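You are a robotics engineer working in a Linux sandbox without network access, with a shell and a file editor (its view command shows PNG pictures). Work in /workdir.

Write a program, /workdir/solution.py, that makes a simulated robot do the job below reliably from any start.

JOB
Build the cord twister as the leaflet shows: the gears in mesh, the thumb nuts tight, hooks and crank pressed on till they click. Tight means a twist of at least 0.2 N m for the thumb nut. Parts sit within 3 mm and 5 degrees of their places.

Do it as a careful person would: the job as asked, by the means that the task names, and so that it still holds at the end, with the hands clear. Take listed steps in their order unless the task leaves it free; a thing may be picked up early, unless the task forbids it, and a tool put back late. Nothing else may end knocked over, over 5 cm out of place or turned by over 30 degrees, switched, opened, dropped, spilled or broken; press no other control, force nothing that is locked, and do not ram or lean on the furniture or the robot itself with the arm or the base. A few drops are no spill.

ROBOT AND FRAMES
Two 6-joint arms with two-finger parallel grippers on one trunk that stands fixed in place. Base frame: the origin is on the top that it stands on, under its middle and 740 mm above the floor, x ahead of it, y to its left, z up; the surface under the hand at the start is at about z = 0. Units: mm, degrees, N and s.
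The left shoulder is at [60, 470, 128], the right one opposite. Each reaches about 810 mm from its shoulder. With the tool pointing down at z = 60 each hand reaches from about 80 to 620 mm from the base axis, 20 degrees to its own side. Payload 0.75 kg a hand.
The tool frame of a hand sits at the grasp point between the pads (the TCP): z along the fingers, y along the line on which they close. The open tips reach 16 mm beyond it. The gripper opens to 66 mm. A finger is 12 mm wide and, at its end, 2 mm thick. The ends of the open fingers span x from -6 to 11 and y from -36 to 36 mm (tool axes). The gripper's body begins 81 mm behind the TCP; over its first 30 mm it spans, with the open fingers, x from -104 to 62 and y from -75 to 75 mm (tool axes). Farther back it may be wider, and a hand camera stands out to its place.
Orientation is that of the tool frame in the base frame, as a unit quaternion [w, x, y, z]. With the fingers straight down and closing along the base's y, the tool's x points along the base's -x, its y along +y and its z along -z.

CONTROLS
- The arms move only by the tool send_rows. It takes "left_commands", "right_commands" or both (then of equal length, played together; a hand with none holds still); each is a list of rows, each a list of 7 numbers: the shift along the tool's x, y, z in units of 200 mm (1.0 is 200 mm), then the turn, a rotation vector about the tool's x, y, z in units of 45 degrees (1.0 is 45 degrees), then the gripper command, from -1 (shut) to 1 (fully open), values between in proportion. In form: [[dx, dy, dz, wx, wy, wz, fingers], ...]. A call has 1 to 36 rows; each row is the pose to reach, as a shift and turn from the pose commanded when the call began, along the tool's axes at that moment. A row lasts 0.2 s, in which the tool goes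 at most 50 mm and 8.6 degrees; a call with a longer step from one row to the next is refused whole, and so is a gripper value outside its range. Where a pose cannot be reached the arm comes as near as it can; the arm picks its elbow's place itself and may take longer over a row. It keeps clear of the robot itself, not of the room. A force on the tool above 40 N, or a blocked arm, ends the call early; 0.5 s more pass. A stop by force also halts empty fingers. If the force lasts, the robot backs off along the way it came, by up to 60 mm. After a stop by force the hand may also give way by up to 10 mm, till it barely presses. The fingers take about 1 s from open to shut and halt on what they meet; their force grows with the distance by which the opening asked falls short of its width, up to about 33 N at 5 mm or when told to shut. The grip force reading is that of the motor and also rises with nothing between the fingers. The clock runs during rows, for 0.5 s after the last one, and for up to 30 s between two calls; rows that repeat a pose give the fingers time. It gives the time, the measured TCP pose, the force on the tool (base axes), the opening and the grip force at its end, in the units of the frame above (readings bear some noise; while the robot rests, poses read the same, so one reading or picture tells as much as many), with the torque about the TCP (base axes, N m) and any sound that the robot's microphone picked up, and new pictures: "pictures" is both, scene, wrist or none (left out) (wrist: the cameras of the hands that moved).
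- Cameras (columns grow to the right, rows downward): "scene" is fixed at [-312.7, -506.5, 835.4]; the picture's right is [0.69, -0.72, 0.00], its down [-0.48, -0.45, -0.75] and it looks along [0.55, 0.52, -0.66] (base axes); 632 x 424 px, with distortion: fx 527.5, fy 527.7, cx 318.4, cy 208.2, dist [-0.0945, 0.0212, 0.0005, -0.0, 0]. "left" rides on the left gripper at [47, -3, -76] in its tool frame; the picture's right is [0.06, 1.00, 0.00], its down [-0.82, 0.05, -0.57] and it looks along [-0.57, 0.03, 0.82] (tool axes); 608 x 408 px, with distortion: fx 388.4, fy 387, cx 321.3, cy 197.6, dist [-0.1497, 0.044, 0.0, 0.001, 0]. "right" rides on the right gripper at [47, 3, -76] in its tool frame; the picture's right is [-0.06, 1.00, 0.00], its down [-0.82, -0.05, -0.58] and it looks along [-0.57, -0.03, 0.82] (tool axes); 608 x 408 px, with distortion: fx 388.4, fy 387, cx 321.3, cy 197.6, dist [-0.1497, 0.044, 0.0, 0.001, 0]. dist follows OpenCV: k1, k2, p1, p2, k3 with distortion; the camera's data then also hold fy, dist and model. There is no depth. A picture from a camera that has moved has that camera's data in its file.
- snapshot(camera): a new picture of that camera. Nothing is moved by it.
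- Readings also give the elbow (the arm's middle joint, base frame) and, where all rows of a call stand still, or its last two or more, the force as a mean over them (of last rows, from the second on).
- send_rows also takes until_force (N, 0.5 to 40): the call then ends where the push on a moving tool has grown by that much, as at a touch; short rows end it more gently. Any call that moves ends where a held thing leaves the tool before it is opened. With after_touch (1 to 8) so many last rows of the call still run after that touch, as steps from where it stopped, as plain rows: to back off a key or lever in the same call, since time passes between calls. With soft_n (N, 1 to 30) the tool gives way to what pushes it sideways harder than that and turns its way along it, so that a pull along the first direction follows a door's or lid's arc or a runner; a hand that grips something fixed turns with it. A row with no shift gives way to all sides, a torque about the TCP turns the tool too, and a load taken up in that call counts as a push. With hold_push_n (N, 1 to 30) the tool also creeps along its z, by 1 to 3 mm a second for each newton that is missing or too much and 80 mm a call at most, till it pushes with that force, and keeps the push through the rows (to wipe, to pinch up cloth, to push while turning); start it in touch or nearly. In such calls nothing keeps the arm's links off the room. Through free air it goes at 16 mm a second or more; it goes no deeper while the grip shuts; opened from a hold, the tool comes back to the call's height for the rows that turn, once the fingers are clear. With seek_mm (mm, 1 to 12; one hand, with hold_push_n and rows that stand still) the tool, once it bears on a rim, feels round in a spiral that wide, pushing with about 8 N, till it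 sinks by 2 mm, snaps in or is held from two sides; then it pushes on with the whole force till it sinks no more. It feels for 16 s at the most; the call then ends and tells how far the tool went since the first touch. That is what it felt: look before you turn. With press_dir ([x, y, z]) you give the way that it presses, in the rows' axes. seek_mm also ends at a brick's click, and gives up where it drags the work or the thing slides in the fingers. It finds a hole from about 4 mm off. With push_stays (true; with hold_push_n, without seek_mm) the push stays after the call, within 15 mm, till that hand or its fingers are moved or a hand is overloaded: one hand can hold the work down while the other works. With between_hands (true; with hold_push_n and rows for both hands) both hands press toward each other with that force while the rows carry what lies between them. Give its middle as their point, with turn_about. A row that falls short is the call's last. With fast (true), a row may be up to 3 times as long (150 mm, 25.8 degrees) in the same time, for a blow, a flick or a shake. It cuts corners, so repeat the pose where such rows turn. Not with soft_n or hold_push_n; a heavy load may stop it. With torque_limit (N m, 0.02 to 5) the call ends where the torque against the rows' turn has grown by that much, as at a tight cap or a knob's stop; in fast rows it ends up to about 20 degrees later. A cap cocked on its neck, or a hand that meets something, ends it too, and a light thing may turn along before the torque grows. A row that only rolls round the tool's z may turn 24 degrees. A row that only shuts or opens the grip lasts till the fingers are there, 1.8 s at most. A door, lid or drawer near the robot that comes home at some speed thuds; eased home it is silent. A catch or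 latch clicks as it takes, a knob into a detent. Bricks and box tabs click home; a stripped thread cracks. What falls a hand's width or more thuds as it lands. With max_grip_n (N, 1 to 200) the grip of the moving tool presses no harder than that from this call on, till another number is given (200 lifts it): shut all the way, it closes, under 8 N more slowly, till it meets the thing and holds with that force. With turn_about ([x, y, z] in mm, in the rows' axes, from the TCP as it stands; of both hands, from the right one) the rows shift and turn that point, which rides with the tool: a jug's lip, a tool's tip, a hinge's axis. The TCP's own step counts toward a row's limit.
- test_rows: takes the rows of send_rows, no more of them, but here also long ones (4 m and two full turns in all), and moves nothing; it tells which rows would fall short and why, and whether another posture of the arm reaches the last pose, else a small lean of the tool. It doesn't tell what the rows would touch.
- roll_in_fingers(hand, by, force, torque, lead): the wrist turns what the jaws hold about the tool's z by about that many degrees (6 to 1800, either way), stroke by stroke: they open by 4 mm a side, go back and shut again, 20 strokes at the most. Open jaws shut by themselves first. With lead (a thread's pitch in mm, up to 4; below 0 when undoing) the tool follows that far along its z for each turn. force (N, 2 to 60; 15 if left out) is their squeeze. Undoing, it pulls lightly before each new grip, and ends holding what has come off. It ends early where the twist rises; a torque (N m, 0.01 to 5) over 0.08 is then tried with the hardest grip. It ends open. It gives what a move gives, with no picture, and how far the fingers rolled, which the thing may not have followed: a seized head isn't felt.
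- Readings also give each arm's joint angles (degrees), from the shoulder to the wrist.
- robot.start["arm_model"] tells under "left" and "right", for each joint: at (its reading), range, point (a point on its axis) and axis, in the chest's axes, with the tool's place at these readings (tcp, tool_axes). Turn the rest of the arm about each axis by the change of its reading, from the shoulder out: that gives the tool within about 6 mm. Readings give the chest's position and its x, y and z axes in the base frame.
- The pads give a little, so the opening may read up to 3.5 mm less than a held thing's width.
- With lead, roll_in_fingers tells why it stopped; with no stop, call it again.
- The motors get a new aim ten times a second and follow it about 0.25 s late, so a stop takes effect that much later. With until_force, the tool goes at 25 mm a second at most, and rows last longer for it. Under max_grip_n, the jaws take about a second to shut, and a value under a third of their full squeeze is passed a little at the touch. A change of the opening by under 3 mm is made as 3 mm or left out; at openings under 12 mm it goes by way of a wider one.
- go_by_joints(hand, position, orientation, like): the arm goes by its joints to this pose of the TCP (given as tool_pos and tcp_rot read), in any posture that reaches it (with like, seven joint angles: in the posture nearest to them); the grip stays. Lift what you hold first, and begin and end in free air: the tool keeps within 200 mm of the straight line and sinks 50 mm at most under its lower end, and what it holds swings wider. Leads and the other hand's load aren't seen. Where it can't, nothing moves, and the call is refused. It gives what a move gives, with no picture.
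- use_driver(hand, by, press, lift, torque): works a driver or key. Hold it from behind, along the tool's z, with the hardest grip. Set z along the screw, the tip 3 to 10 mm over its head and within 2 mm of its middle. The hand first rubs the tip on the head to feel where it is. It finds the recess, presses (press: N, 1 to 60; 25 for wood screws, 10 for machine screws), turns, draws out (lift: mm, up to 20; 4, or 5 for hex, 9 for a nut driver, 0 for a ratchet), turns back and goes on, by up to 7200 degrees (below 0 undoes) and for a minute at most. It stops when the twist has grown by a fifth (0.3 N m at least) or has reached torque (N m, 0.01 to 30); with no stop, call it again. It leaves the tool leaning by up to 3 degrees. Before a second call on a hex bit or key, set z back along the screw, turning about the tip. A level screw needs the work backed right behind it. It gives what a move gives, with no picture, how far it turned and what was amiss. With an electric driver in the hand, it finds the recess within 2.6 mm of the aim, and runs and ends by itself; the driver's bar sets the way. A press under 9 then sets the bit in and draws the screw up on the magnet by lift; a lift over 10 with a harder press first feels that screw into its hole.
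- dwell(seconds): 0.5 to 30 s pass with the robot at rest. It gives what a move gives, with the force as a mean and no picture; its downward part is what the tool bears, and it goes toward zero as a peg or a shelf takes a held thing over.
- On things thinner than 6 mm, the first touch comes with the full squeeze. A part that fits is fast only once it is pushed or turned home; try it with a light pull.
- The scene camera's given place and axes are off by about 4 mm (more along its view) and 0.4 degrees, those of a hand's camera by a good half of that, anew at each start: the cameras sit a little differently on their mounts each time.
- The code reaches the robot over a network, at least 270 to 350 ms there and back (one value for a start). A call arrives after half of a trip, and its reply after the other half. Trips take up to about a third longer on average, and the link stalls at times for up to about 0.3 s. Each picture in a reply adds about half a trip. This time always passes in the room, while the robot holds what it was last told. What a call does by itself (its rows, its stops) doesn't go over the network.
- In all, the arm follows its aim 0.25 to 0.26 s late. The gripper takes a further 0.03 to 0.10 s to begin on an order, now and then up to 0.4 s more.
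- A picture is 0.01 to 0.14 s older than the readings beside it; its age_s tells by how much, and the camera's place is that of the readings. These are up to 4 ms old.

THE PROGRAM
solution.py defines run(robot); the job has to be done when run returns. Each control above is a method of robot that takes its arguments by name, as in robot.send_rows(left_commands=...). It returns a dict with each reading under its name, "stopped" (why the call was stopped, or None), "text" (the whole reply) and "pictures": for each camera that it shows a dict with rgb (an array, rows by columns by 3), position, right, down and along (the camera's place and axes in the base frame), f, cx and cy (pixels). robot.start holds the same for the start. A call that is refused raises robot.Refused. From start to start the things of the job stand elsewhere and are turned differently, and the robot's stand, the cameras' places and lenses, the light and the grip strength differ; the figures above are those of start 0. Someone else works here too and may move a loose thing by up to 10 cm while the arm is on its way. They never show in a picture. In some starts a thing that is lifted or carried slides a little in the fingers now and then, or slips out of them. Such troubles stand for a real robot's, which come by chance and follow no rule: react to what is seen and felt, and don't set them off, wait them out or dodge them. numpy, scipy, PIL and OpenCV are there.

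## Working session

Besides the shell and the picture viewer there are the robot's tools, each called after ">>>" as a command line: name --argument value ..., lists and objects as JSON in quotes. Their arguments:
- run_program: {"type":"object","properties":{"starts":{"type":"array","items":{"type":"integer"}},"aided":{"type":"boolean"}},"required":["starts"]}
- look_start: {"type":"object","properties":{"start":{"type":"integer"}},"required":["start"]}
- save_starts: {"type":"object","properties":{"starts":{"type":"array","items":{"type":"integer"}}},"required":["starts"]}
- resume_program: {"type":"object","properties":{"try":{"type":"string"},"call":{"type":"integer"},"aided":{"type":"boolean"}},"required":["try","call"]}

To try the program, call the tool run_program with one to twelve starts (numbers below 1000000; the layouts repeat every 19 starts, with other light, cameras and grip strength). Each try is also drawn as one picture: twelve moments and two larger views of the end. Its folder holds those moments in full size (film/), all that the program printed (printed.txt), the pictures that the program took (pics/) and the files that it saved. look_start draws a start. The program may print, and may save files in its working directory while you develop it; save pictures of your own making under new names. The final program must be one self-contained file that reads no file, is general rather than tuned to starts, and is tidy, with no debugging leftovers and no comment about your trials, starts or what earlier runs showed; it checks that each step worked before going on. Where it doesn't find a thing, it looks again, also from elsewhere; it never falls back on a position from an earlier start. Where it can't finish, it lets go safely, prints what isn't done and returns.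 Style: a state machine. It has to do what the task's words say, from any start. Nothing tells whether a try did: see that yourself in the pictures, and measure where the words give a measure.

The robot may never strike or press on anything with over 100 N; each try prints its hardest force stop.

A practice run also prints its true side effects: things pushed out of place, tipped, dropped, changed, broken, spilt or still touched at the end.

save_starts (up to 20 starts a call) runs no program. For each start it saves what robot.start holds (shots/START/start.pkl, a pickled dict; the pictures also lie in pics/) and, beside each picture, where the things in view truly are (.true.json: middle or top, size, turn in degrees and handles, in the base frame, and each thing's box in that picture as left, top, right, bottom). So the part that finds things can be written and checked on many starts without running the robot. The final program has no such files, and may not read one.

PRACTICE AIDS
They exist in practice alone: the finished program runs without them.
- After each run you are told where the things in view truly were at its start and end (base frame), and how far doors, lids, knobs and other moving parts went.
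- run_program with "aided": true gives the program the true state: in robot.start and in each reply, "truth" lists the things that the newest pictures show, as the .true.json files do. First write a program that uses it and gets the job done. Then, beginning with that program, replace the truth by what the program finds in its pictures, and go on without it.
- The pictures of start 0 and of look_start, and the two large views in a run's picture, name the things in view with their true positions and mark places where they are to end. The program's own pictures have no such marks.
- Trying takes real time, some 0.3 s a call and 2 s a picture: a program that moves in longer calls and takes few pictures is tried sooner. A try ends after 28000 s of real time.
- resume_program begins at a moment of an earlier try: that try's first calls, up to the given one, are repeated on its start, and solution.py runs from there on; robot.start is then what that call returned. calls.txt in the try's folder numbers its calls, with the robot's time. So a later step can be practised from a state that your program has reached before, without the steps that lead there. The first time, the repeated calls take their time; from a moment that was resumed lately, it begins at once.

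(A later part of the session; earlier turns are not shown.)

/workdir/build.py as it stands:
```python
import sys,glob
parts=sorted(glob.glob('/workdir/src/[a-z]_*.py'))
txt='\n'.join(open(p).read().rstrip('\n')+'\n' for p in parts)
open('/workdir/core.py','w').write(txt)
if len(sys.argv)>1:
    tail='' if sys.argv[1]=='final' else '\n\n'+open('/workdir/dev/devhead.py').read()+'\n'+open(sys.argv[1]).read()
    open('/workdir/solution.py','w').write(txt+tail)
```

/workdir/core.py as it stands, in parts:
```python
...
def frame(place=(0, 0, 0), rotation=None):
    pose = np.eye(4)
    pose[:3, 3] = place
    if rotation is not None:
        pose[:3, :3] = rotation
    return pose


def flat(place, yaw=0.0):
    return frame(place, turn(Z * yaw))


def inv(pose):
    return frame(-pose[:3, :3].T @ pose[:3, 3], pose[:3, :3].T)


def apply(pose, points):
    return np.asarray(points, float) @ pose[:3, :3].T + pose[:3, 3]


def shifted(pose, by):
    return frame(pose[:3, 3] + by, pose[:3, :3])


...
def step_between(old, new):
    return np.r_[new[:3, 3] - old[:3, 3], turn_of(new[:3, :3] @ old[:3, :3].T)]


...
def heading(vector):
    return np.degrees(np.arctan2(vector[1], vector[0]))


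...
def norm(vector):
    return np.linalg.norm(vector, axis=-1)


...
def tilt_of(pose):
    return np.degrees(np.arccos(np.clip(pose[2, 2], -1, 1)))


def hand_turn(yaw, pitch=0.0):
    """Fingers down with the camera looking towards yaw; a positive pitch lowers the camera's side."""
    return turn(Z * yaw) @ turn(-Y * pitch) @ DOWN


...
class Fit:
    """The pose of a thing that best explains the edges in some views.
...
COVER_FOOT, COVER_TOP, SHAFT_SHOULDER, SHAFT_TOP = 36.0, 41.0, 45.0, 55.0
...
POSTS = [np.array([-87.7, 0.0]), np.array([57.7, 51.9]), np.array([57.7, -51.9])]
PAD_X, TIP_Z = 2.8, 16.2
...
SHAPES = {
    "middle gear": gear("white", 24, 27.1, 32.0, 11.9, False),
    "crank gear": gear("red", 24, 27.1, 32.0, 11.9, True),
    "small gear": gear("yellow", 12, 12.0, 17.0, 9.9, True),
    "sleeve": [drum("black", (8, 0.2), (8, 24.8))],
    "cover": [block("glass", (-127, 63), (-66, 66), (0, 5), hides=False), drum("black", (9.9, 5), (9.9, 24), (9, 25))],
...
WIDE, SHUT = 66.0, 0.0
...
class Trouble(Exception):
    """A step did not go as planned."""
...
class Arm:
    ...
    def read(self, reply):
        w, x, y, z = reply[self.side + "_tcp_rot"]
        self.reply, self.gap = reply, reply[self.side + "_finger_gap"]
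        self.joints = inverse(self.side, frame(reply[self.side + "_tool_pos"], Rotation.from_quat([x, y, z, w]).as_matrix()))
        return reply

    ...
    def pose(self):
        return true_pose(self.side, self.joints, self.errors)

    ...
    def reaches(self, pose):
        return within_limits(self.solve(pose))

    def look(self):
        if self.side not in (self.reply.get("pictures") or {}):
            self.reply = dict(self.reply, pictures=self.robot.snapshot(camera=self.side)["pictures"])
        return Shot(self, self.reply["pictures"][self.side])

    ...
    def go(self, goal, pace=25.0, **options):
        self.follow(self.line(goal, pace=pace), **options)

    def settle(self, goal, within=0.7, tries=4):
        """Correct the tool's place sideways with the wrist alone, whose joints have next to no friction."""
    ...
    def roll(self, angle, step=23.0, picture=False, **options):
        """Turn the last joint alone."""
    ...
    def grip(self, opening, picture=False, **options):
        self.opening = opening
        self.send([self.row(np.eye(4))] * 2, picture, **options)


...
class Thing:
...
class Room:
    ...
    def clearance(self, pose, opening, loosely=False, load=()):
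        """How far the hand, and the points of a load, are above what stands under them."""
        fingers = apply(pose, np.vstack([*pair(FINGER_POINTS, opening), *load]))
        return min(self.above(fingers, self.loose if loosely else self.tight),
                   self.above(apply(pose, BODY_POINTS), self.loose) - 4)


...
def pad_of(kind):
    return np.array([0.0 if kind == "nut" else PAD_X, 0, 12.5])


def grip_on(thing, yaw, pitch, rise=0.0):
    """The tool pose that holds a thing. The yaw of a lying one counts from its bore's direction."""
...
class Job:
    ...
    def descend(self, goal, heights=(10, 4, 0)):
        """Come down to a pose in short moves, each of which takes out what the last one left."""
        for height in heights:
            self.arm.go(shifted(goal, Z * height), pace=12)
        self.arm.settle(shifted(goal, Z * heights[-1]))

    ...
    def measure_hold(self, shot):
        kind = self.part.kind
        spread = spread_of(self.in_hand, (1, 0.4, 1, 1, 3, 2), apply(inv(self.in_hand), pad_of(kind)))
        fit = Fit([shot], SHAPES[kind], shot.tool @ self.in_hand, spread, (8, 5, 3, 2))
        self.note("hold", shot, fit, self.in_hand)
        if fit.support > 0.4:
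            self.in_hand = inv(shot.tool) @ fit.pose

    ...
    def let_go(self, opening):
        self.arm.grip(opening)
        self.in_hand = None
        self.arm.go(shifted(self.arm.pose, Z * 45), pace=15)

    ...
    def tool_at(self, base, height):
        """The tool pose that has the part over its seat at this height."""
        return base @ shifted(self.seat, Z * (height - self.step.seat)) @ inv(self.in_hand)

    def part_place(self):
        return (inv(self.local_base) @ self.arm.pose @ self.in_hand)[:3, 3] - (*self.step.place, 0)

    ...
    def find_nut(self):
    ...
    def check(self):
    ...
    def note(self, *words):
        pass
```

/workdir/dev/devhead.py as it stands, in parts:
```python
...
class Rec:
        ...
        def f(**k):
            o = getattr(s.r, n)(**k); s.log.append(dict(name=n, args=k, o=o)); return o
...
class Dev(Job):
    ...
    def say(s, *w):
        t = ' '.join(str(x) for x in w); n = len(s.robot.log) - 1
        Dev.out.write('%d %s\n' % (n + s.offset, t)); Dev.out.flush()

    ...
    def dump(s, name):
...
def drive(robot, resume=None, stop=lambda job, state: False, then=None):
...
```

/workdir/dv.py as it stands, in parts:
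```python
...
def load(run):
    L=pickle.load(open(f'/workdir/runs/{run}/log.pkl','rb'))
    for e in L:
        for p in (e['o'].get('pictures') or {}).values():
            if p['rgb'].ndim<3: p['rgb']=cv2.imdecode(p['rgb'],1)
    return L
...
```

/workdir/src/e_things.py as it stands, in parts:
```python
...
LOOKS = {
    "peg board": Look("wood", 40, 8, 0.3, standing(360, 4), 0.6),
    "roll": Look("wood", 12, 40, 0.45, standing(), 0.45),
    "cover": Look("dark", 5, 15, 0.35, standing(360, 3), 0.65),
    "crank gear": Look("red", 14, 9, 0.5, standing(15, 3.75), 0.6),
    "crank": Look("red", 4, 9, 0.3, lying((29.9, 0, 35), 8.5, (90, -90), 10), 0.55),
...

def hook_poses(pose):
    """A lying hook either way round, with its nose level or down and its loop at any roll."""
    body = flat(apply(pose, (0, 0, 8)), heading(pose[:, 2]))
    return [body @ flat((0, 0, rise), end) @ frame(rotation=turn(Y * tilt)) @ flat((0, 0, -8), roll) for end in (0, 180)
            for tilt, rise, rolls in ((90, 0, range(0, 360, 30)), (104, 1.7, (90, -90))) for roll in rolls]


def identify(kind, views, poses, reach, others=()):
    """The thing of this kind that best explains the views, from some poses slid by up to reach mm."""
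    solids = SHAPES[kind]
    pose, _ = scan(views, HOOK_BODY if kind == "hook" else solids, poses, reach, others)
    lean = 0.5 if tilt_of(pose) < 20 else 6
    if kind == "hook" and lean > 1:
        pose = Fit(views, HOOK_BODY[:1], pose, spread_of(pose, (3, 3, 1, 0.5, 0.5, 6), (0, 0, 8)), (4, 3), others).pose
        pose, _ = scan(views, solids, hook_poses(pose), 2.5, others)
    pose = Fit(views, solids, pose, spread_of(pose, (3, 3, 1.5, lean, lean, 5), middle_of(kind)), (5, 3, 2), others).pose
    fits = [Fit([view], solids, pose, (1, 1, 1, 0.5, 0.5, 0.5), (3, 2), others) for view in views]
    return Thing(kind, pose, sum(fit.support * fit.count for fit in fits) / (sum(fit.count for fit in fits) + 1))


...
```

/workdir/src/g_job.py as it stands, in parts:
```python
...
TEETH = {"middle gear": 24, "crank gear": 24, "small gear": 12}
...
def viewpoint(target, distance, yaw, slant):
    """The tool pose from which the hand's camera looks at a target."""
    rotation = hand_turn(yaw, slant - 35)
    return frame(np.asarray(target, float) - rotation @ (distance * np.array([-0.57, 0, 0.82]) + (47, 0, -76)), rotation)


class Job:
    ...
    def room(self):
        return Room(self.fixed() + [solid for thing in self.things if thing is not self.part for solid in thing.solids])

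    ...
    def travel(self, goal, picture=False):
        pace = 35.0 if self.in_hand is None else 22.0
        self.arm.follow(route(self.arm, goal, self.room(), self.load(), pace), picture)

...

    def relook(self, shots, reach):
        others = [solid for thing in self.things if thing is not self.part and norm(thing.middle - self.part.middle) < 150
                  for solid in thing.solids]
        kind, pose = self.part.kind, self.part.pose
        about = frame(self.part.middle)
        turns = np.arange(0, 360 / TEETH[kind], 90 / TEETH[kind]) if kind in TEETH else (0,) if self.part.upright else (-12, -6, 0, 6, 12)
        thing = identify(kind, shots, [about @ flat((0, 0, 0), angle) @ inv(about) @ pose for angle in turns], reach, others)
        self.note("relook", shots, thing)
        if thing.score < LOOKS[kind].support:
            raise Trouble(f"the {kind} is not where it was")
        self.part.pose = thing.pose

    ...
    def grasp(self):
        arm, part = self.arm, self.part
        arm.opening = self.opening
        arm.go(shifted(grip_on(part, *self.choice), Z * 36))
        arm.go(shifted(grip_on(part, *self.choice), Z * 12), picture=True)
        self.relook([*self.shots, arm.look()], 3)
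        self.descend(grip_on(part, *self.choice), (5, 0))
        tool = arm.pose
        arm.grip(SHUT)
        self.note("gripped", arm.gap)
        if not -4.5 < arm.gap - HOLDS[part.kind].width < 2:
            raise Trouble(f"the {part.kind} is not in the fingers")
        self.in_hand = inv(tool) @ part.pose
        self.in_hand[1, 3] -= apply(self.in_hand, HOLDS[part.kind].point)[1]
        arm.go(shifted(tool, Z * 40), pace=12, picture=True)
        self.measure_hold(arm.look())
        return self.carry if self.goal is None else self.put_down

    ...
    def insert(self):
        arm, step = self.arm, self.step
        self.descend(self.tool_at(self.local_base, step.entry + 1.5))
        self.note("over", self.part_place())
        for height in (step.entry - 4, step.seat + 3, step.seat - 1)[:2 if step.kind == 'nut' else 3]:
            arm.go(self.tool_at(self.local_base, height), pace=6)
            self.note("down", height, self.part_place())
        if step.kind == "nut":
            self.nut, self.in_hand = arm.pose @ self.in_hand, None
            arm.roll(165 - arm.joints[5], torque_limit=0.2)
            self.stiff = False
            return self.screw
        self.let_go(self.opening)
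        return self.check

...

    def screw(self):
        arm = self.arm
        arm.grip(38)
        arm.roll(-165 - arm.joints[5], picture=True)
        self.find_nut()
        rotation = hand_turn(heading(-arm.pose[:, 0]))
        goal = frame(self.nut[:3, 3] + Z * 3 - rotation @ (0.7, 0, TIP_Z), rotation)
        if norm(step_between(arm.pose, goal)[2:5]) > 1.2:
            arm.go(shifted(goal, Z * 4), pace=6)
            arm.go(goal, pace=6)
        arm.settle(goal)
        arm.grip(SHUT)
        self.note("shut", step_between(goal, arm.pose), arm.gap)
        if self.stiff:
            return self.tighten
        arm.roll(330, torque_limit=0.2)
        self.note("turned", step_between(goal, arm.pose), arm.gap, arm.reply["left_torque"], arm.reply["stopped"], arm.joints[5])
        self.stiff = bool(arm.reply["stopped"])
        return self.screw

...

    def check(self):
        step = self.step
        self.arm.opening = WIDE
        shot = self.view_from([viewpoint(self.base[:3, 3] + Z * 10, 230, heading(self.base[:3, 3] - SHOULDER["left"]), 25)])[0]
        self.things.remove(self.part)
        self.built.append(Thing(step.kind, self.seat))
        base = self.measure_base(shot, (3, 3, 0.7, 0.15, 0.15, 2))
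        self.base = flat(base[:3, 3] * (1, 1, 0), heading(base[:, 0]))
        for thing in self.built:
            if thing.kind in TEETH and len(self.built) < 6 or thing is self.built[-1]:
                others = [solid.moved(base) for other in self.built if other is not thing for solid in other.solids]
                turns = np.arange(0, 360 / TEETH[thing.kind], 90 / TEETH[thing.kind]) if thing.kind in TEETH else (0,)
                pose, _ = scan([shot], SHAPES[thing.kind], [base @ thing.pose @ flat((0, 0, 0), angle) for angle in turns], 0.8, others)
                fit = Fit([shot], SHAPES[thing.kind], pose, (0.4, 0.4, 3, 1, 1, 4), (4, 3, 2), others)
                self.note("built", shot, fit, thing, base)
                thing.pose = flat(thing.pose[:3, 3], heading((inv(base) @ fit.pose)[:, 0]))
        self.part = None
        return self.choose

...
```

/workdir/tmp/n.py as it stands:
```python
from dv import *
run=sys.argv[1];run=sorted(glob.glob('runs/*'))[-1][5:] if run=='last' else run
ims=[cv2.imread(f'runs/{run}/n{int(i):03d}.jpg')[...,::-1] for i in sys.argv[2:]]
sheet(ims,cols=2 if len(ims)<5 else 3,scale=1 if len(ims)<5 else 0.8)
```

```bash
cd /workdir && python3 - <<'E'
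from dv import *
L=load('023_start3')
last=None
for i,e in enumerate(L):
    o=e['o']
    for t in o.get('truth',[]) if o.get('pictures') else []:
        if t['name']=='thumb nut' and t['centre'][2]>20: last=t; nut=t
    if o.get('pictures') and last and i>4:
        c=[(t['name'][:3],t['foot_top_z'],t['tilt']) for t in o['truth'] if t['name'] in('cover plate','twister base')]
        print(i+302,nut['yaw'],nut['foot_top_z'],nut['centre'][2],nut['tilt'],'Fz',o['left_ft_force'][2],'T',o['left_torque'][2],'z',o['left_tool_pos'][2],c) if i%1==0 and o['left_finger_gap']<30 else 0
print(last)
E
```

```text
308 157.0 [41.0, 54.0] 48.0 0 Fz 6.8 T -0.07 z 57.6 [('twi', [0.0, 58.0], 0), ('cov', [36.0, 61.0], 0)]
312 173.0 [41.0, 54.0] 48.0 0 Fz 7.8 T -0.16 z 57.7 [('twi', [0.0, 58.0], 0), ('cov', [36.0, 61.0], 0)]
316 -172.0 [41.0, 54.0] 48.0 0 Fz 10.1 T -0.18 z 57.7 [('twi', [0.0, 58.0], 0), ('cov', [36.0, 62.0], 0)]
320 -155.0 [41.0, 54.0] 48.0 0 Fz 8.6 T -0.17 z 57.9 [('twi', [0.0, 58.0], 0), ('cov', [36.0, 62.0], 0)]
324 -137.0 [41.0, 54.0] 48.0 0 Fz 10.5 T -0.08 z 57.9 [('twi', [0.0, 58.0], 0), ('cov', [36.0, 62.0], 0)]
328 -150.0 [41.0, 54.0] 48.0 0 Fz 10.6 T 0.13 z 57.5 [('twi', [0.0, 58.0], 0), ('cov', [36.0, 62.0], 0)]
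332 -164.0 [41.0, 54.0] 48.0 0 Fz 7.6 T 0.15 z 57.7 [('twi', [0.0, 58.0], 0), ('cov', [36.0, 62.0], 0)]
336 -179.0 [41.0, 54.0] 48.0 0 Fz 7.0 T 0.18 z 57.6 [('twi', [0.0, 58.0], 0), ('cov', [36.0, 62.0], 0)]
340 165.0 [41.0, 54.0] 48.0 0 Fz 4.8 T 0.13 z 57.7 [('twi', [0.0, 58.0], 0), ('cov', [36.0, 61.0], 0)]
344 150.0 [41.0, 54.0] 48.0 0 Fz 1.0 T 0.23 z 57.8 [('twi', [0.0, 58.0], 0), ('cov', [36.0, 61.0], 0)]
348 134.0 [41.0, 54.0] 48.0 0 Fz 2.9 T 0.25 z 57.8 [('twi', [0.0, 58.0], 0), ('cov', [36.0, 62.0], 0)]
352 118.0 [41.0, 54.0] 48.0 0 Fz 1.9 T 0.29 z 57.7 [('twi', [0.0, 58.0], 0), ('cov', [36.0, 61.0], 0)]
356 102.0 [41.0, 54.0] 48.0 0 Fz 0.4 T 0.28 z 57.8 [('twi', [0.0, 58.0], 0), ('cov', [36.0, 61.0], 0)]
361 102.0 [41.0, 54.0] 48.0 0 Fz 5.7 T 0.06 z 57.5 [('twi', [0.0, 58.0], 0), ('cov', [36.0, 61.0], 0)]
366 90.0 [41.0, 54.0] 48.0 0 Fz 7.2 T 0.13 z 57.5 [('twi', [0.0, 58.0], 0), ('cov', [36.0, 62.0], 0)]
371 78.0 [41.0, 54.0] 48.0 0 Fz 4.7 T 0.16 z 57.4 [('twi', [0.0, 58.0], 0), ('cov', [36.0, 62.0], 0)]
380 78.0 [41.0, 54.0] 48.0 0 Fz 0.4 T 0.05 z 57.6 [('twi', [0.0, 58.0], 0), ('cov', [36.0, 62.0], 0)]
385 66.0 [41.0, 54.0] 48.0 0 Fz 0.9 T 0.29 z 57.6 [('twi', [0.0, 58.0], 0), ('cov', [36.0, 62.0], 0)]
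390 53.0 [41.0, 54.0] 47.0 0 Fz 5.8 T 0.24 z 57.5 [('twi', [0.0, 58.0], 0), ('cov', [36.0, 62.0], 0)]
395 54.0 [41.0, 54.0] 48.0 0 Fz 5.7 T -0.03 z 62.5 [('twi', [0.0, 58.0], 0), ('cov', [36.0, 61.0], 0)]
400 54.0 [41.0, 54.0] 48.0 0 Fz 6.1 T 0.11 z 62.1 [('twi', [0.0, 58.0], 0), ('cov', [36.0, 61.0], 0)]
405 54.0 [41.0, 54.0] 48.0 0 Fz 5.1 T 0.42 z 61.9 [('twi', [0.0, 58.0], 0), ('cov', [36.0, 61.0], 0)]
411 54.0 [41.0, 54.0] 48.0 0 Fz 2.0 T 0.11 z 57.6 [('twi', [0.0, 58.0], 0), ('cov', [36.0, 61.0], 0)]
416 43.0 [41.0, 54.0] 47.0 0 Fz 1.1 T 0.21 z 57.3 [('twi', [0.0, 58.0], 0), ('cov', [36.0, 62.0], 0)]
421 34.0 [41.0, 54.0] 47.0 0 Fz 1.0 T 0.19 z 57.4 [('twi', [0.0, 58.0], 0), ('cov', [36.0, 62.0], 0)]
426 35.0 [41.0, 54.0] 48.0 0 Fz 4.2 T 0.12 z 59.8 [('twi', [0.0, 58.0], 0), ('cov', [36.0, 61.0], 0)]
431 35.0 [41.0, 54.0] 48.0 0 Fz 1.6 T 0.29 z 59.6 [('twi', [0.0, 58.0], 0), ('cov', [36.0, 61.0], 0)]
436 35.0 [41.0, 54.0] 48.0 0 Fz -0.6 T 0.2 z 59.5 [('twi', [0.0, 58.0], 0), ('cov', [36.0, 61.0], 0)]
445 35.0 [41.0, 54.0] 48.0 0 Fz 3.0 T -0.08 z 60.0 [('twi', [0.0, 58.0], 0), ('cov', [36.0, 61.0], 0)]
450 35.0 [41.0, 54.0] 48.0 0 Fz 0.8 T 0.33 z 60.0 [('twi', [0.0, 58.0], 0), ('cov', [36.0, 61.0], 0)]
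455 35.0 [41.0, 54.0] 48.0 0 Fz -0.2 T 0.17 z 60.2 [('twi', [0.0, 58.0], 0), ('cov', [36.0, 61.0], 0)]
463 36.0 [41.0, 54.0] 47.0 0 Fz 0.5 T 0.06 z 57.6 [('twi', [0.0, 58.0], 0), ('cov', [36.0, 62.0], 0)]
468 24.0 [41.0, 54.0] 47.0 0 Fz 0.1 T 0.14 z 57.5 [('twi', [0.0, 58.0], 0), ('cov', [36.0, 62.0], 0)]
473 11.0 [41.0, 54.0] 47.0 0 Fz -0.4 T 0.17 z 57.3 [('twi', [0.0, 58.0], 0), ('cov', [36.0, 62.0], 0)]
481 12.0 [41.0, 54.0] 47.0 0 Fz 2.6 T 0.0 z 57.2 [('twi', [0.0, 58.0], 0), ('cov', [36.0, 62.0], 0)]
486 10.0 [41.0, 54.0] 47.0 0 Fz 0.1 T 0.11 z 57.3 [('twi', [0.0, 58.0], 0), ('cov', [36.0, 62.0], 0)]
491 5.0 [41.0, 54.0] 47.0 0 Fz 2.5 T 0.26 z 57.4 [('twi', [0.0, 58.0], 0), ('cov', [36.0, 62.0], 0)]
500 6.0 [41.0, 54.0] 48.0 0 Fz -0.6 T 0.1 z 60.5 [('twi', [0.0, 58.0], 0), ('cov', [36.0, 61.0], 0)]
505 6.0 [41.0, 54.0] 48.0 0 Fz 0.7 T 0.08 z 60.4 [('twi', [0.0, 58.0], 0), ('cov', [36.0, 61.0], 0)]
510 6.0 [41.0, 54.0] 48.0 0 Fz 2.6 T 0.32 z 60.7 [('twi', [0.0, 58.0], 0), ('cov', [36.0, 61.0], 0)]
515 6.0 [41.0, 54.0] 48.0 0 Fz 1.8 T 0.02 z 58.0 [('twi', [0.0, 58.0], 0), ('cov', [36.0, 61.0], 0)]
520 6.0 [41.0, 54.0] 48.0 0 Fz 0.0 T 0.12 z 57.7 [('twi', [0.0, 58.0], 0), ('cov', [36.0, 61.0], 0)]
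525 6.0 [41.0, 54.0] 48.0 0 Fz 0.5 T 0.32 z 57.9 [('twi', [0.0, 58.0], 0), ('cov', [36.0, 61.0], 0)]
534 7.0 [41.0, 54.0] 48.0 0 Fz 1.5 T 0.04 z 59.0 [('twi', [0.0, 58.0], 0), ('cov', [36.0, 61.0], 0)]
539 7.0 [41.0, 54.0] 48.0 0 Fz -0.1 T 0.11 z 59.1 [('twi', [0.0, 58.0], 0), ('cov', [36.0, 61.0], 0)]
544 7.0 [41.0, 54.0] 48.0 0 Fz 1.0 T 0.33 z 59.3 [('twi', [0.0, 58.0], 0), ('cov', [36.0, 61.0], 0)]
549 7.0 [41.0, 54.0] 48.0 0 Fz 2.1 T 0.01 z 62.0 [('twi', [0.0, 58.0], 0), ('cov', [36.0, 61.0], 0)]
554 7.0 [41.0, 54.0] 48.0 0 Fz -0.5 T 0.11 z 61.8 [('twi', [0.0, 58.0], 0), ('cov', [36.0, 61.0], 0)]
559 7.0 [41.0, 54.0] 48.0 0 Fz -0.4 T 0.37 z 62.1 [('twi', [0.0, 58.0], 0), ('cov', [36.0, 61.0], 0)]
{'name': 'thumb nut', 'centre': [254.0, 231.0, 48.0], 'size': [26.0, 26.0, 13.0], 'yaw': 7.0, 'tilt': 0, 'foot_top_z': [41.0, 54.0]}
```

View /workdir/runs/023_start3/film.png

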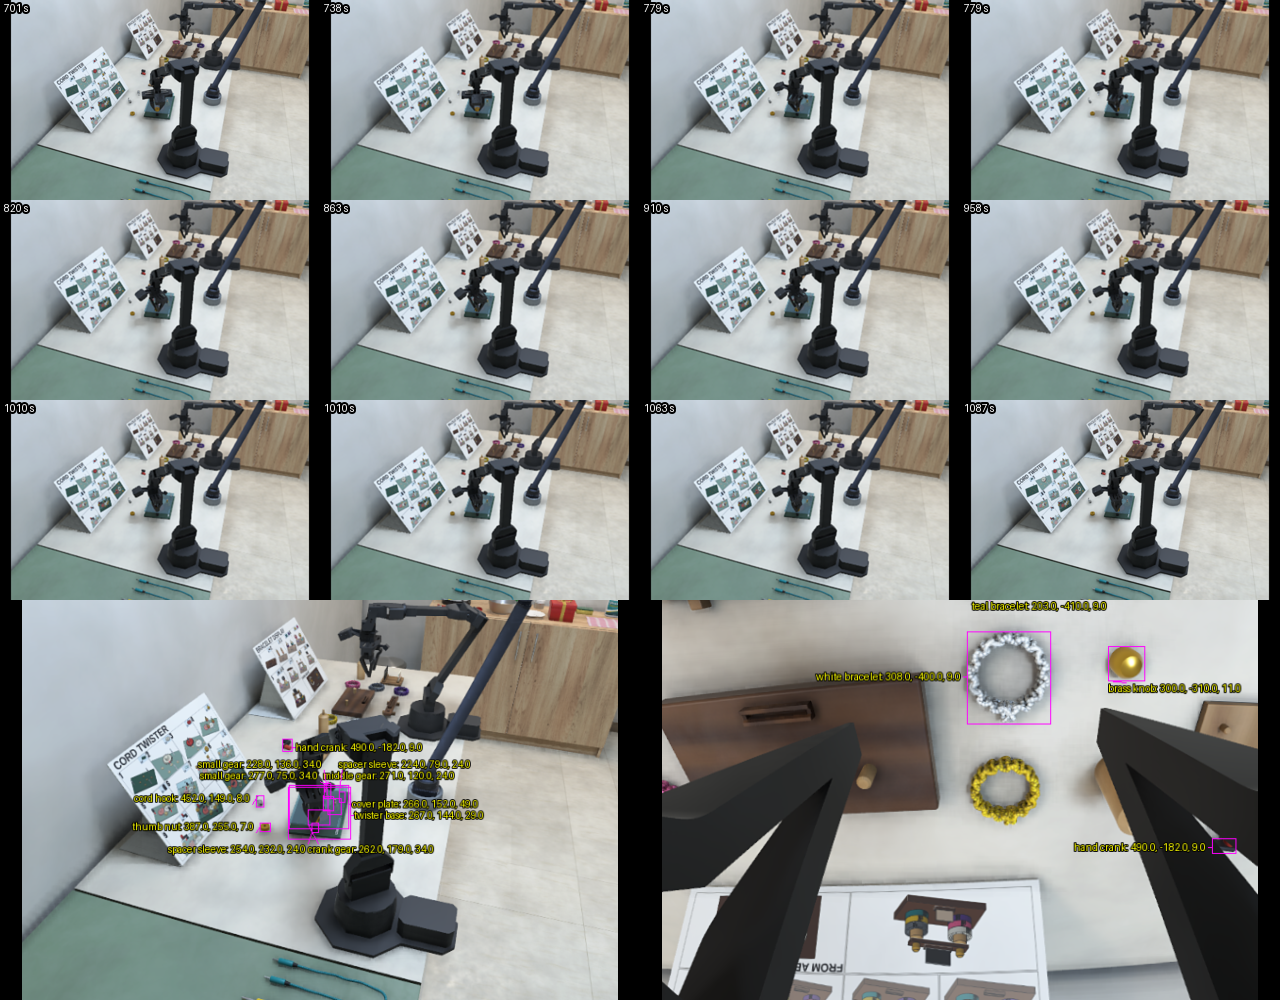

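```bash
cd /workdir && cat > dev/e5.py <<'E'
def then(job):
    arm = job.arm
    def yaw(): return [(t['yaw'], t['centre'][2]) for t in arm.reply.get('truth', []) if t['name'] in ('thumb nut',) and t['centre'][2] > 20]
    def take(x, up, j6=-160):
        arm.grip(38); arm.go(shifted(arm.pose, Z * 4), pace=6); arm.roll(j6 - arm.joints[5], picture=True); job.find_nut()
        rotation = hand_turn(heading(-arm.pose[:, 0]))
        goal = frame(job.nut[:3, 3] + Z * max(up, 3) - rotation @ (x, 0, TIP_Z), rotation)
        arm.go(shifted(goal, Z * 4), pace=6); arm.go(goal, pace=6); arm.settle(goal)
        if up < 3: arm.go(shifted(goal, Z * (up - 3)), pace=6)
        arm.grip(SHUT, picture=True)
        s = arm.look(); f = Fit([s], SHAPES['nut'], job.nut, (2, 2, 2, 0.3, 0.3, 0.01), (8, 5, 3, 2))
        job.say('take', x, up, (inv(s.tool) @ f.pose)[:3, 3], arm.gap, yaw())
    def steps(n, d, every=4):
        out = []
        for k in range(n):
            arm.roll(d, abs(d) / 2 + 0.01, picture=k % every == every - 1); out.append('%.2f' % arm.reply['left_torque'][2] + (str(yaw()) + 'g%.1f F%.0f\n   ' % (arm.gap, arm.reply['left_ft_force'][2]) if k % every == every - 1 else ''))
            if arm.reply.get('sound'): out.append(arm.reply['sound'])
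        job.say('   ', *out)
    take(0.7, 5); steps(24, 4, 8)
    take(0.7, 5, 100); steps(24, -4, 8)
    take(0.7, -4); steps(64, 5, 8)
    take(0.7, 5); steps(16, 4, 8)
    take(0.7, 5, 160); steps(64, -5, 8)
def run(robot):
    drive(robot, stop=lambda job, state: True, then=then)
E
python3 build.py dev/e5.py
```

```text
(no output)
```

>>> resume_program --try "021_start3" --call 302 --aided true

```text
start 3: the program ran to its end; ended at 1043 s after 227 calls; force stops 0; side effects: none; picture: runs/024_start3/film.png
truly, at the start (base frame, mm): twister base middle [272.0, 140.0, 29.0], turned -85.0 degrees; middle gear middle [222.0, 508.0, 11.0], turned -104.0 degrees; crank gear middle [211.0, 410.0, 21.0], turned 64.0 degrees; small gear middle [461.0, 243.0, 21.0], turned 106.0 degrees; spacer sleeve middle [454.0, 6.0, 13.0], turned -75.0 degrees; small gear middle [409.0, 539.0, 21.0], turned -161.0 degrees; spacer sleeve middle [282.0, 404.0, 13.0], turned -16.0 degrees; small gear middle [449.0, 306.0, 21.0], turned 15.0 degrees; spacer sleeve middle [396.0, 320.0, 13.0], turned 67.0 degrees; cover plate middle [194.0, -160.0, 13.0], turned 61.0 degrees; thumb nut middle [286.0, 354.0, 7.0], turned -171.0 degrees; cord hook middle [410.0, -144.0, 6.0], turned 2.0 degrees; thumb nut middle [387.0, 255.0, 7.0], turned 79.0 degrees; cord hook middle [428.0, 66.0, 8.0], turned -159.0 degrees; cord hook middle [452.0, 149.0, 8.0], turned 34.0 degrees; hand crank middle [490.0, -182.0, 9.0], turned -104.0 degrees
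truly, at the end (base frame, mm): twister base middle [265.0, 154.0, 29.0], turned -81.0 degrees; middle gear middle [269.0, 129.0, 24.0], turned -171.0 degrees; crank gear middle [260.0, 189.0, 34.0], turned 31.0 degrees; small gear middle [304.0, 158.0, 34.0], turned 143.0 degrees; spacer sleeve middle [223.0, 88.0, 24.0], turned -97.0 degrees; small gear middle [227.0, 146.0, 34.0], turned 114.0 degrees; spacer sleeve middle [252.0, 241.0, 24.0], turned -77.0 degrees; cover plate middle [264.0, 161.0, 49.0], turned -82.0 degrees; thumb nut middle [252.0, 241.0, 48.0], turned -45.0 degrees; thumb nut middle [387.0, 255.0, 7.0], turned 79.0 degrees; cord hook middle [428.0, 66.0, 8.0], turned -159.0 degrees; cord hook middle [452.0, 149.0, 8.0], turned 34.0 degrees; hand crank middle [490.0, -182.0, 9.0], turned -104.0 degrees; white bracelet middle [308.0, -400.0, 9.0], turned -2.0 degrees; teal bracelet middle [203.0, -410.0, 9.0], turned -8.0 degrees; brass knob middle [300.0, -310.0, 11.0], turned -90.0 degrees
resume 022_start3/state_302.pkl 0.0
built 9 calls 228
```

```bash
cd /workdir && cat runs/024_start3/notes.txt | cut -c1-430 | grep -v ' nut '
```

```text
308 take 0.7 5 [ 0.33  0.13 21.16] 25.0 [(156.0, 48.0)]
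332     0.21 0.19 0.17 0.09 0.00 0.34 0.44 0.48[(150.0, 48.0)]g23.4 F1
    0.56 0.51 0.46 0.36 0.41 0.31 0.22 0.30[(144.0, 48.0)]g25.0 F0
    0.16 0.09 0.12 0.28 0.45 0.46 0.42 0.44[(144.0, 48.0)]g24.0 F0
   
338 take 0.7 5 [ 0.96  0.22 20.66] 23.4 [(144.0, 48.0)]
362     -0.53 -0.50 -0.42 -0.37 -0.27 -0.28 -0.20 -0.18[(175.0, 48.0)]g23.4 F2
    -0.16 -0.16 -0.17 -0.17 -0.13 -0.11 -0.09 -0.12[(-152.0, 48.0)]g23.4 F1
    -0.14 -0.11 -0.08 -0.10 -0.07 -0.05 -0.07 -0.09[(-120.0, 48.0)]g23.4 F2
   
373 take 0.7 -4 [-0.35  0.12 18.09] 25.0 [(-120.0, 48.0)]
437     0.22 0.26 0.26 0.22 0.24 0.25 0.24 0.33[(-159.0, 48.0)]g24.6 F20
    0.25 0.34 0.36 0.42 0.41 0.28 0.37 0.32[(161.0, 48.0)]g24.6 F18
    0.40 0.39 0.41 0.39 0.31 0.31 0.44 0.37[(121.0, 48.0)]g24.6 F16
    0.35 0.36 0.43 0.38 0.37 0.43 0.40 0.40[(81.0, 48.0)]g24.6 F15
    0.34 0.35 0.31 0.26 0.24 0.26 0.23 0.29[(40.0, 47.0)]g24.6 F13
    0.21 0.21 0.22 0.31 0.27 0.28 0.29 0.39[(2.0, 47.0)]g25.0 F16
    0.41 0.37 0.38 0.28 0.33 0.35 0.31 0.33[(-12.0, 47.0)]g23.0 F18
    0.34 0.37 0.38 0.40 0.41 0.37 0.44 0.45[(-48.0, 47.0)]g23.0 F23
   
443 take 0.7 5 [ 0.81  0.2  21.32] 23.4 [(-46.0, 48.0)]
459     0.47 0.41 0.38 0.32 0.28 0.28 0.25 0.14[(-46.0, 48.0)]g24.6 F1
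    0.14 0.03 0.19 0.37 0.44 0.39 0.44 0.43[(-46.0, 48.0)]g24.0 F0
   
465 take 0.7 5 [ 0.88  0.17 21.08] 23.7 [(-46.0, 48.0)]
529     -0.30 -0.65 -0.42 -0.38 -0.35 -0.29 -0.27 -0.18[(-46.0, 48.0)]g24.3 F1
    -0.13 -0.15 -0.56 -0.54 -0.43 -0.38 -0.24 -0.26[(-46.0, 48.0)]g23.7 F-0
    -0.29 -0.39 -0.48 -0.13 -0.19 0.02 -0.11 -0.11[(-45.0, 48.0)]g0.0 F0
    -0.02 -0.09 -0.06 -0.08 -0.09 -0.07 -0.05 -0.05[(-45.0, 48.0)]g0.0 F-0
    -0.06 -0.05 -0.08 -0.02 -0.06 -0.01 0.00 -0.04[(-45.0, 48.0)]g0.0 F-0
    -0.06 -0.05 -0.05 -0.05 -0.12 -0.04 -0.10 -0.05[(-45.0, 48.0)]g0.0 F-0
    -0.08 -0.10 -0.10 -0.06 -0.05 -0.04 -0.06 -0.09[(-45.0, 48.0)]g0.0 F-0
    -0.05 -0.04 -0.06 -0.04 -0.16 0.03 -0.02 -0.05[(-45.0, 48.0)]g0.0 F0
   
```

```bash
cd /workdir && grep things runs/008_start3/notes.txt | cut -c1-1500; cat > dev/e6.py <<'E'
def tr(job, *names): return [(t['centre'], t['tilt'], t['yaw'], t['foot_top_z']) for t in job.arm.reply.get('truth', []) if t['name'] in names and t['centre'][2] > 25]
def then(job):
    arm = job.arm
    job.let_go(38)
    job.check()
    for k in (1, 2): job.built.append(Thing('nut', flat((*POSTS[k], COVER_TOP))))
    state = job.choose
    while state.__name__ != 'insert':
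        job.dump(state.__name__); job.say(state.__name__.upper()); state = state()
        if state.__name__ == 'locate': job.say(job.arm.side, job.choice, job.opening, job.goal)
    job.dump('insert')
    step = job.step
    job.say('tool tilt', 180 - tilt_of(job.tool_at(job.local_base, 50)), arm.joints)
    job.descend(job.tool_at(job.local_base, step.entry + 1.5))
    job.note("over", job.part_place())
    for height in (52, 49, 46, 43, 40, 37, 34, 31, 28):
        arm.go(job.tool_at(job.local_base, height), pace=6, picture=True)
        job.note("down", height, job.part_place(), arm.reply['left_ft_force'], tr(job, 'cord hook'), arm.reply.get('sound'), arm.gap)
        job.measure_hold(arm.look()) if height in (46, 37) else 0
        if arm.reply.get('sound'): job.say(arm.reply['text'][-300:]); break
    arm.go(job.tool_at(job.local_base, job.part_place()[2]), pace=6)
    job.let_go(job.opening)
    job.check()
def run(robot):
    drive(robot, stop=lambda job, state: True, then=then)
E
python3 build.py dev/e6.py
```

```text
39  things [('peg board', [371.0, -135.0, 12.0], 0.88), ('roll', [401.0, -306.0, 47.0], 0.67), ('cover', [194.0, -158.0, 12.0], 1.0), ('crank gear', [213.0, 410.0, 22.0], 0.95), ('crank', [490.0, -181.0, 9.0], 0.78), ('small gear', [449.0, 305.0, 22.0], 0.95), ('small gear', [461.0, 241.0, 21.0], 0.94), ('small gear', [412.0, 536.0, 21.0], 0.92), ('nut', [388.0, 255.0, 7.0], 0.93), ('nut', [288.0, 354.0, 8.0], 0.83), ('nut', [122.0, 29.0, 7.0], 0.82), ('sleeve', [398.0, 319.0, 12.0], 0.99), ('sleeve', [285.0, 404.0, 13.0], 0.99), ('sleeve', [452.0, 5.0, 14.0], 0.96), ('middle gear', [225.0, 507.0, 12.0], 0.73), ('hook', [427.0, 65.0, 7.0], 0.66), ('hook', [408.0, -142.0, 6.0], 0.62), ('hook', [452.0, 148.0, 8.0], 0.58)] [-1.03 -0.27 -0.07  1.68 -0.89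 -1.5   0.06  0.04  0.25  0.15  0.   -0.12  0.11  0.01 -0.01  0.02 -0.  ] [-0.33 -0.25 -0.08  0.89  0.24  1.68  0.02  0.06 -0.18  0.03  0.   -0.5  -0.    0.28  0.09 -0.16  0.  ]
```

>>> resume_program --try "021_start3" --call 302 --aided true

```text
start 3: the program ran to its end; ended at 745 s after 13 calls; force stops 0; side effects: none; picture: runs/025_start3/film.png
truly, at the start (base frame, mm): twister base middle [272.0, 140.0, 29.0], turned -85.0 degrees; middle gear middle [222.0, 508.0, 11.0], turned -104.0 degrees; crank gear middle [211.0, 410.0, 21.0], turned 64.0 degrees; small gear middle [461.0, 243.0, 21.0], turned 106.0 degrees; spacer sleeve middle [454.0, 6.0, 13.0], turned -75.0 degrees; small gear middle [409.0, 539.0, 21.0], turned -161.0 degrees; spacer sleeve middle [282.0, 404.0, 13.0], turned -16.0 degrees; small gear middle [449.0, 306.0, 21.0], turned 15.0 degrees; spacer sleeve middle [396.0, 320.0, 13.0], turned 67.0 degrees; cover plate middle [194.0, -160.0, 13.0], turned 61.0 degrees; thumb nut middle [286.0, 354.0, 7.0], turned -171.0 degrees; cord hook middle [410.0, -144.0, 6.0], turned 2.0 degrees; thumb nut middle [387.0, 255.0, 7.0], turned 79.0 degrees; cord hook middle [428.0, 66.0, 8.0], turned -159.0 degrees; cord hook middle [452.0, 149.0, 8.0], turned 34.0 degrees; hand crank middle [490.0, -182.0, 9.0], turned -104.0 degrees
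truly, at the end (base frame, mm): twister base middle [268.0, 144.0, 29.0], turned -82.0 degrees; middle gear middle [271.0, 119.0, 24.0], turned -171.0 degrees; crank gear middle [263.0, 179.0, 34.0], turned 30.0 degrees; small gear middle [307.0, 147.0, 34.0], turned 143.0 degrees; small gear middle [229.0, 136.0, 34.0], turned 113.0 degrees; spacer sleeve middle [255.0, 231.0, 24.0], turned -77.0 degrees; small gear middle [278.0, 74.0, 34.0], turned 52.0 degrees; spacer sleeve middle [327.0, 93.0, 24.0], turned 6.0 degrees; cover plate middle [267.0, 151.0, 49.0], turned -82.0 degrees; thumb nut middle [255.0, 231.0, 48.0], turned 156.0 degrees; cord hook middle [410.0, -144.0, 6.0], turned 2.0 degrees; thumb nut middle [387.0, 255.0, 7.0], turned 79.0 degrees; thumb nut middle [122.0, 27.0, 7.0], turned -167.0 degrees; cord hook middle [422.0, 154.0, 8.0], turned 13.0 degrees; hand crank middle [490.0, -182.0, 9.0], turned -104.0 degrees; leaflet middle [610.0, 241.0, 133.0], turned -92.0 degrees
resume 022_start3/state_302.pkl 0.0
Traceback (most recent call last):
  File "solution.py", line 1537, in drive
    if then: then(job)
             ~~~~^^^^^
  File "solution.py", line 1552, in then
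    job.dump(state.__name__); job.say(state.__name__.upper()); state = state()
                                                                       ~~~~~^^
  File "solution.py", line 1294, in grasp
    raise Trouble(f"the {part.kind} is not in the fingers")
<run_path>.Trouble: the hook is not in the fingers
```

```bash
cd /workdir && cat runs/025_start3/notes.txt | cut -c1-330
```

```text
305  base 0.77 n334 [-3.62 -3.51 -0.56 -0.11 -0.01  2.19] n001
305  built nut 0.85 n57 [-0.38 -0.63 -0.82  0.22 -0.24  0.39]
305 CHOOSE
305 PLAN
305 left [0, 20, 0] 30 [[ -0.01  -0.17   0.99 214.32]
 [  0.04   0.99   0.17 316.47]
 [ -1.     0.04   0.     9.32]
 [  0.     0.     0.     1.  ]]
305 LOCATE
306  relook hook 0.64 [435.33 168.26   7.12] moved [-16.51  20.39  -0.58] tilt 89.4 n002
306 GRASP
309  relook hook 0.67 [451.47 147.69   6.74] moved [ 16.15 -20.57  -0.38] tilt 87.4 n003
315  gripped 0.0
Traceback (most recent call last):
  File "solution.py", line 1537, in drive
    if then: then(job)
             ~~~~^^^^^
  File "solution.py", line 1552, in then
    job.dump(state.__name__); job.say(state.__name__.upper()); state = state()
                                                                       ~~~~~^^
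  File "solution.py", line 1294, in grasp
    raise Trouble(f"the {part.kind} is not in the fingers")
<run_path>.Trouble: the hook is not in the fingers
```

```bash
cd /workdir && python3 tmp/n.py 025_start3 1 2 3; python3 - <<'E'
from dv import *
L=load('025_start3')
for i,e in enumerate(L):
    o=e['o']
    if o.get('pictures'): print(i+302,o.get('left_tool_pos'),[(t['centre'],t['yaw'],t['tilt']) for t in o['truth'] if t['name']=='cord hook'])
E
```

```text
305 [237.7, 197.0, 138.0] [([428.0, 66.0, 8.0], -159.0, 90), ([452.0, 149.0, 8.0], 34.0, 88)]
306 [443.6, 162.3, 76.7] [([428.0, 66.0, 8.0], -159.0, 90), ([452.0, 149.0, 8.0], 34.0, 88)]
309 [444.0, 161.4, 34.0] [([428.0, 66.0, 8.0], -159.0, 90), ([452.0, 149.0, 8.0], 34.0, 88)]
```

View /workdir/tmp/a.png

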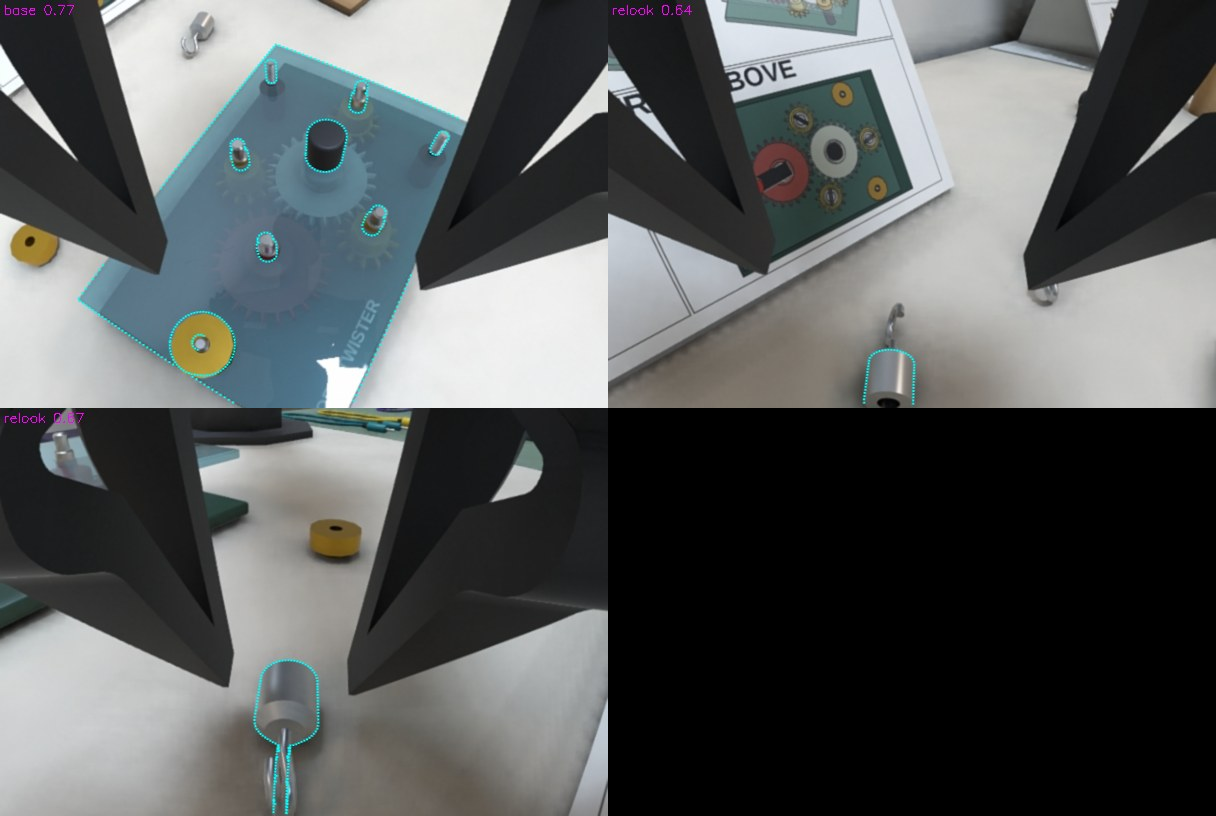

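```bash
cd /workdir && python3 - <<'E'
s=open('src/e_things.py').read()
s=s.replace('''def hook_poses(pose):
    """A lying hook either way round, with its nose level or down and its loop at any roll."""''','''def hook_poses(pose, ends):
    """A lying hook turned by each of ends, with its nose level or down and its loop at any roll."""''')
s=s.replace("for end in (0, 180)\n","for end in ends\n")
s=s.replace("def identify(kind, views, poses, reach, others=()):","def identify(kind, views, poses, reach, others=(), ends=(0, 180)):")
s=s.replace("hook_poses(pose), 2.5","hook_poses(pose, ends), 2.5")
open('src/e_things.py','w').write(s)
s=open('src/g_job.py').read()
old=s[s.index('    def relook('):s.index('        self.descend(grip_on(part, *self.choice), (5, 0))')]
new='''    def relook(self, shots, reach, ends):
        """Measure the part anew; tells whether it lies about as it was thought to."""
        others = [solid for thing in self.things if thing is not self.part and norm(thing.middle - self.part.middle) < 150
                  for solid in thing.solids]
        kind, pose = self.part.kind, self.part.pose
        about = frame(self.part.middle)
        turns = np.arange(0, 360 / TEETH[kind], 90 / TEETH[kind]) if kind in TEETH else (0,) if self.part.upright else (-12, -6, 0, 6, 12)
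        thing = identify(kind, shots, [about @ flat((0, 0, 0), angle) @ inv(about) @ pose for angle in turns], reach, others, ends)
        self.note("relook", shots, thing)
        if thing.score < LOOKS[kind].support:
            raise Trouble(f"the {kind} is not where it was")
        change = step_between(grip_on(self.part, *self.choice), grip_on(thing, *self.choice))
        self.part.pose = thing.pose
        return norm(change[:3]) < reach + 3 and norm(change[3:]) < 20

    def locate(self):
        arm, room, (_, pitch, _) = self.arm, self.room(), self.choice
        tool = grip_on(self.part, *self.choice)
        yaw = heading(np.cross(tool[:3, 1], Z))
        poses = [shifted(tool, Z * 55)] if pitch <= 0 and self.part.upright else []
        poses += [viewpoint(apply(tool, pad_of(self.part.kind)), distance, yaw + aside, 35 + share * pitch)
                  for aside in (0, 45, -45, 90, -90, 180) for share in (0.4, 0) for distance in (165, 210)]
        arm.opening = WIDE
        pose = next((pose for pose in poses if arm.reaches(pose) and room.clearance(pose, WIDE, True) > 5), None)
        if pose is None:
            raise Trouble(f"the {self.part.kind} cannot be looked at")
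        self.travel(pose, picture=True)
        self.shots = [arm.look()]
        return self.grasp if self.relook(self.shots, 10, (0, 180)) else self.plan

    def grasp(self):
        arm, part = self.arm, self.part
        arm.opening = self.opening
        self.travel(shifted(grip_on(part, *self.choice), Z * 36))
        arm.go(shifted(grip_on(part, *self.choice), Z * 12), picture=True)
        if not self.relook([*self.shots, arm.look()], 3, (0,)):
            raise Trouble(f"the {part.kind} has moved")
'''
s=s.replace(old,new)
old=s[s.index('    def screw('):s.index('    def check(')]
new='''    def regrip_nut(self):
        arm = self.arm
        arm.grip(38)
        arm.roll(-165 - arm.joints[5], picture=True)
        self.find_nut()
        rotation = hand_turn(heading(-arm.pose[:, 0]))
        goal = frame(self.nut[:3, 3] + Z * 5 - rotation @ (0, 0, TIP_Z), rotation)
        miss = step_between(arm.pose, goal)
        if norm(miss[2:5]) > 1.2 or norm(miss[:2]) > 2.5:
            arm.go(shifted(goal, Z * 4), pace=6)
            arm.go(goal, pace=6)
        arm.settle(goal)
        arm.grip(SHUT)
        self.note("shut", step_between(goal, arm.pose), arm.gap)
        if arm.gap < 21:
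            raise Trouble("the nut is not in the fingers")

    def screw(self):
        arm = self.arm
        self.regrip_nut()
        arm.roll(330, torque_limit=0.2)
        return self.tighten if arm.reply["stopped"] else self.screw

    def tighten(self):
        arm, twists = self.arm, [0.0]
        self.regrip_nut()
        while len(twists) < 22 and not (max(twists) > 0.33 and twists[-1] < max(twists) - 0.13):
            arm.roll(4, 2.1)
            twists.append(arm.reply["left_torque"][2])
        self.note("twists", twists)
        if max(twists) < 0.33:
            return self.screw
        self.let_go(38)
        return self.check

'''
s=s.replace(old,new).replace("            self.stiff = False\n","")
open('src/g_job.py','w').write(s)
E
python3 build.py dev/e6.py
```

```text
(no output)
```

>>> resume_program --try "021_start3" --call 302 --aided true

```text
start 3: the program ran to its end; ended at 735 s after 15 calls; force stops 0; side effects: none; picture: runs/026_start3/film.png
truly, at the start (base frame, mm): twister base middle [272.0, 140.0, 29.0], turned -85.0 degrees; middle gear middle [222.0, 508.0, 11.0], turned -104.0 degrees; crank gear middle [211.0, 410.0, 21.0], turned 64.0 degrees; small gear middle [461.0, 243.0, 21.0], turned 106.0 degrees; spacer sleeve middle [454.0, 6.0, 13.0], turned -75.0 degrees; small gear middle [409.0, 539.0, 21.0], turned -161.0 degrees; spacer sleeve middle [282.0, 404.0, 13.0], turned -16.0 degrees; small gear middle [449.0, 306.0, 21.0], turned 15.0 degrees; spacer sleeve middle [396.0, 320.0, 13.0], turned 67.0 degrees; cover plate middle [194.0, -160.0, 13.0], turned 61.0 degrees; thumb nut middle [286.0, 354.0, 7.0], turned -171.0 degrees; cord hook middle [410.0, -144.0, 6.0], turned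 2.0 degrees; thumb nut middle [387.0, 255.0, 7.0], turned 79.0 degrees; cord hook middle [428.0, 66.0, 8.0], turned -159.0 degrees; cord hook middle [452.0, 149.0, 8.0], turned 34.0 degrees; hand crank middle [490.0, -182.0, 9.0], turned -104.0 degrees
truly, at the end (base frame, mm): twister base middle [268.0, 144.0, 29.0], turned -82.0 degrees; middle gear middle [271.0, 119.0, 24.0], turned -171.0 degrees; crank gear middle [263.0, 179.0, 34.0], turned 30.0 degrees; small gear middle [307.0, 147.0, 34.0], turned 143.0 degrees; spacer sleeve middle [224.0, 79.0, 24.0], turned -98.0 degrees; small gear middle [229.0, 136.0, 34.0], turned 113.0 degrees; spacer sleeve middle [255.0, 231.0, 24.0], turned -77.0 degrees; small gear middle [278.0, 74.0, 34.0], turned 52.0 degrees; spacer sleeve middle [327.0, 93.0, 24.0], turned 6.0 degrees; cover plate middle [267.0, 151.0, 49.0], turned -82.0 degrees; thumb nut middle [255.0, 231.0, 48.0], turned 156.0 degrees; cord hook middle [410.0, -144.0, 6.0], turned 2.0 degrees; thumb nut middle [387.0, 255.0, 7.0], turned 79.0 degrees; cord hook middle [428.0, 66.0, 8.0], turned -159.0 degrees; thumb nut middle [122.0, 27.0, 7.0], turned -167.0 degrees; cord hook middle [349.0, 205.0, 8.0], turned 39.0 degrees
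resume 022_start3/state_302.pkl 0.0
nv(self.in_hand), Z * 30), picture=True)
    ~~~~~~~~~~~^^^^^^^^^^^^^^^^^^^^^^^^^^^^^^^^^^^^^^^^^^^^^^^^^^^^^^^^^^^^^^
  File "solution.py", line 1139, in travel
    self.arm.follow(route(self.arm, goal, self.room(), self.load(), pace), picture)
    ~~~~~~~~~~~~~~~^^^^^^^^^^^^^^^^^^^^^^^^^^^^^^^^^^^^^^^^^^^^^^^^^^^^^^^^^^^^^^^^
  File "solution.py", line 630, in follow
    raise Trouble(f"the {self.side} arm was stopped: {self.reply['stopped']}")
<run_path>.Trouble: the left arm was stopped: stopped in row 9 (left hand): the held thing left the tool; the commanded pose is now the measured one
```

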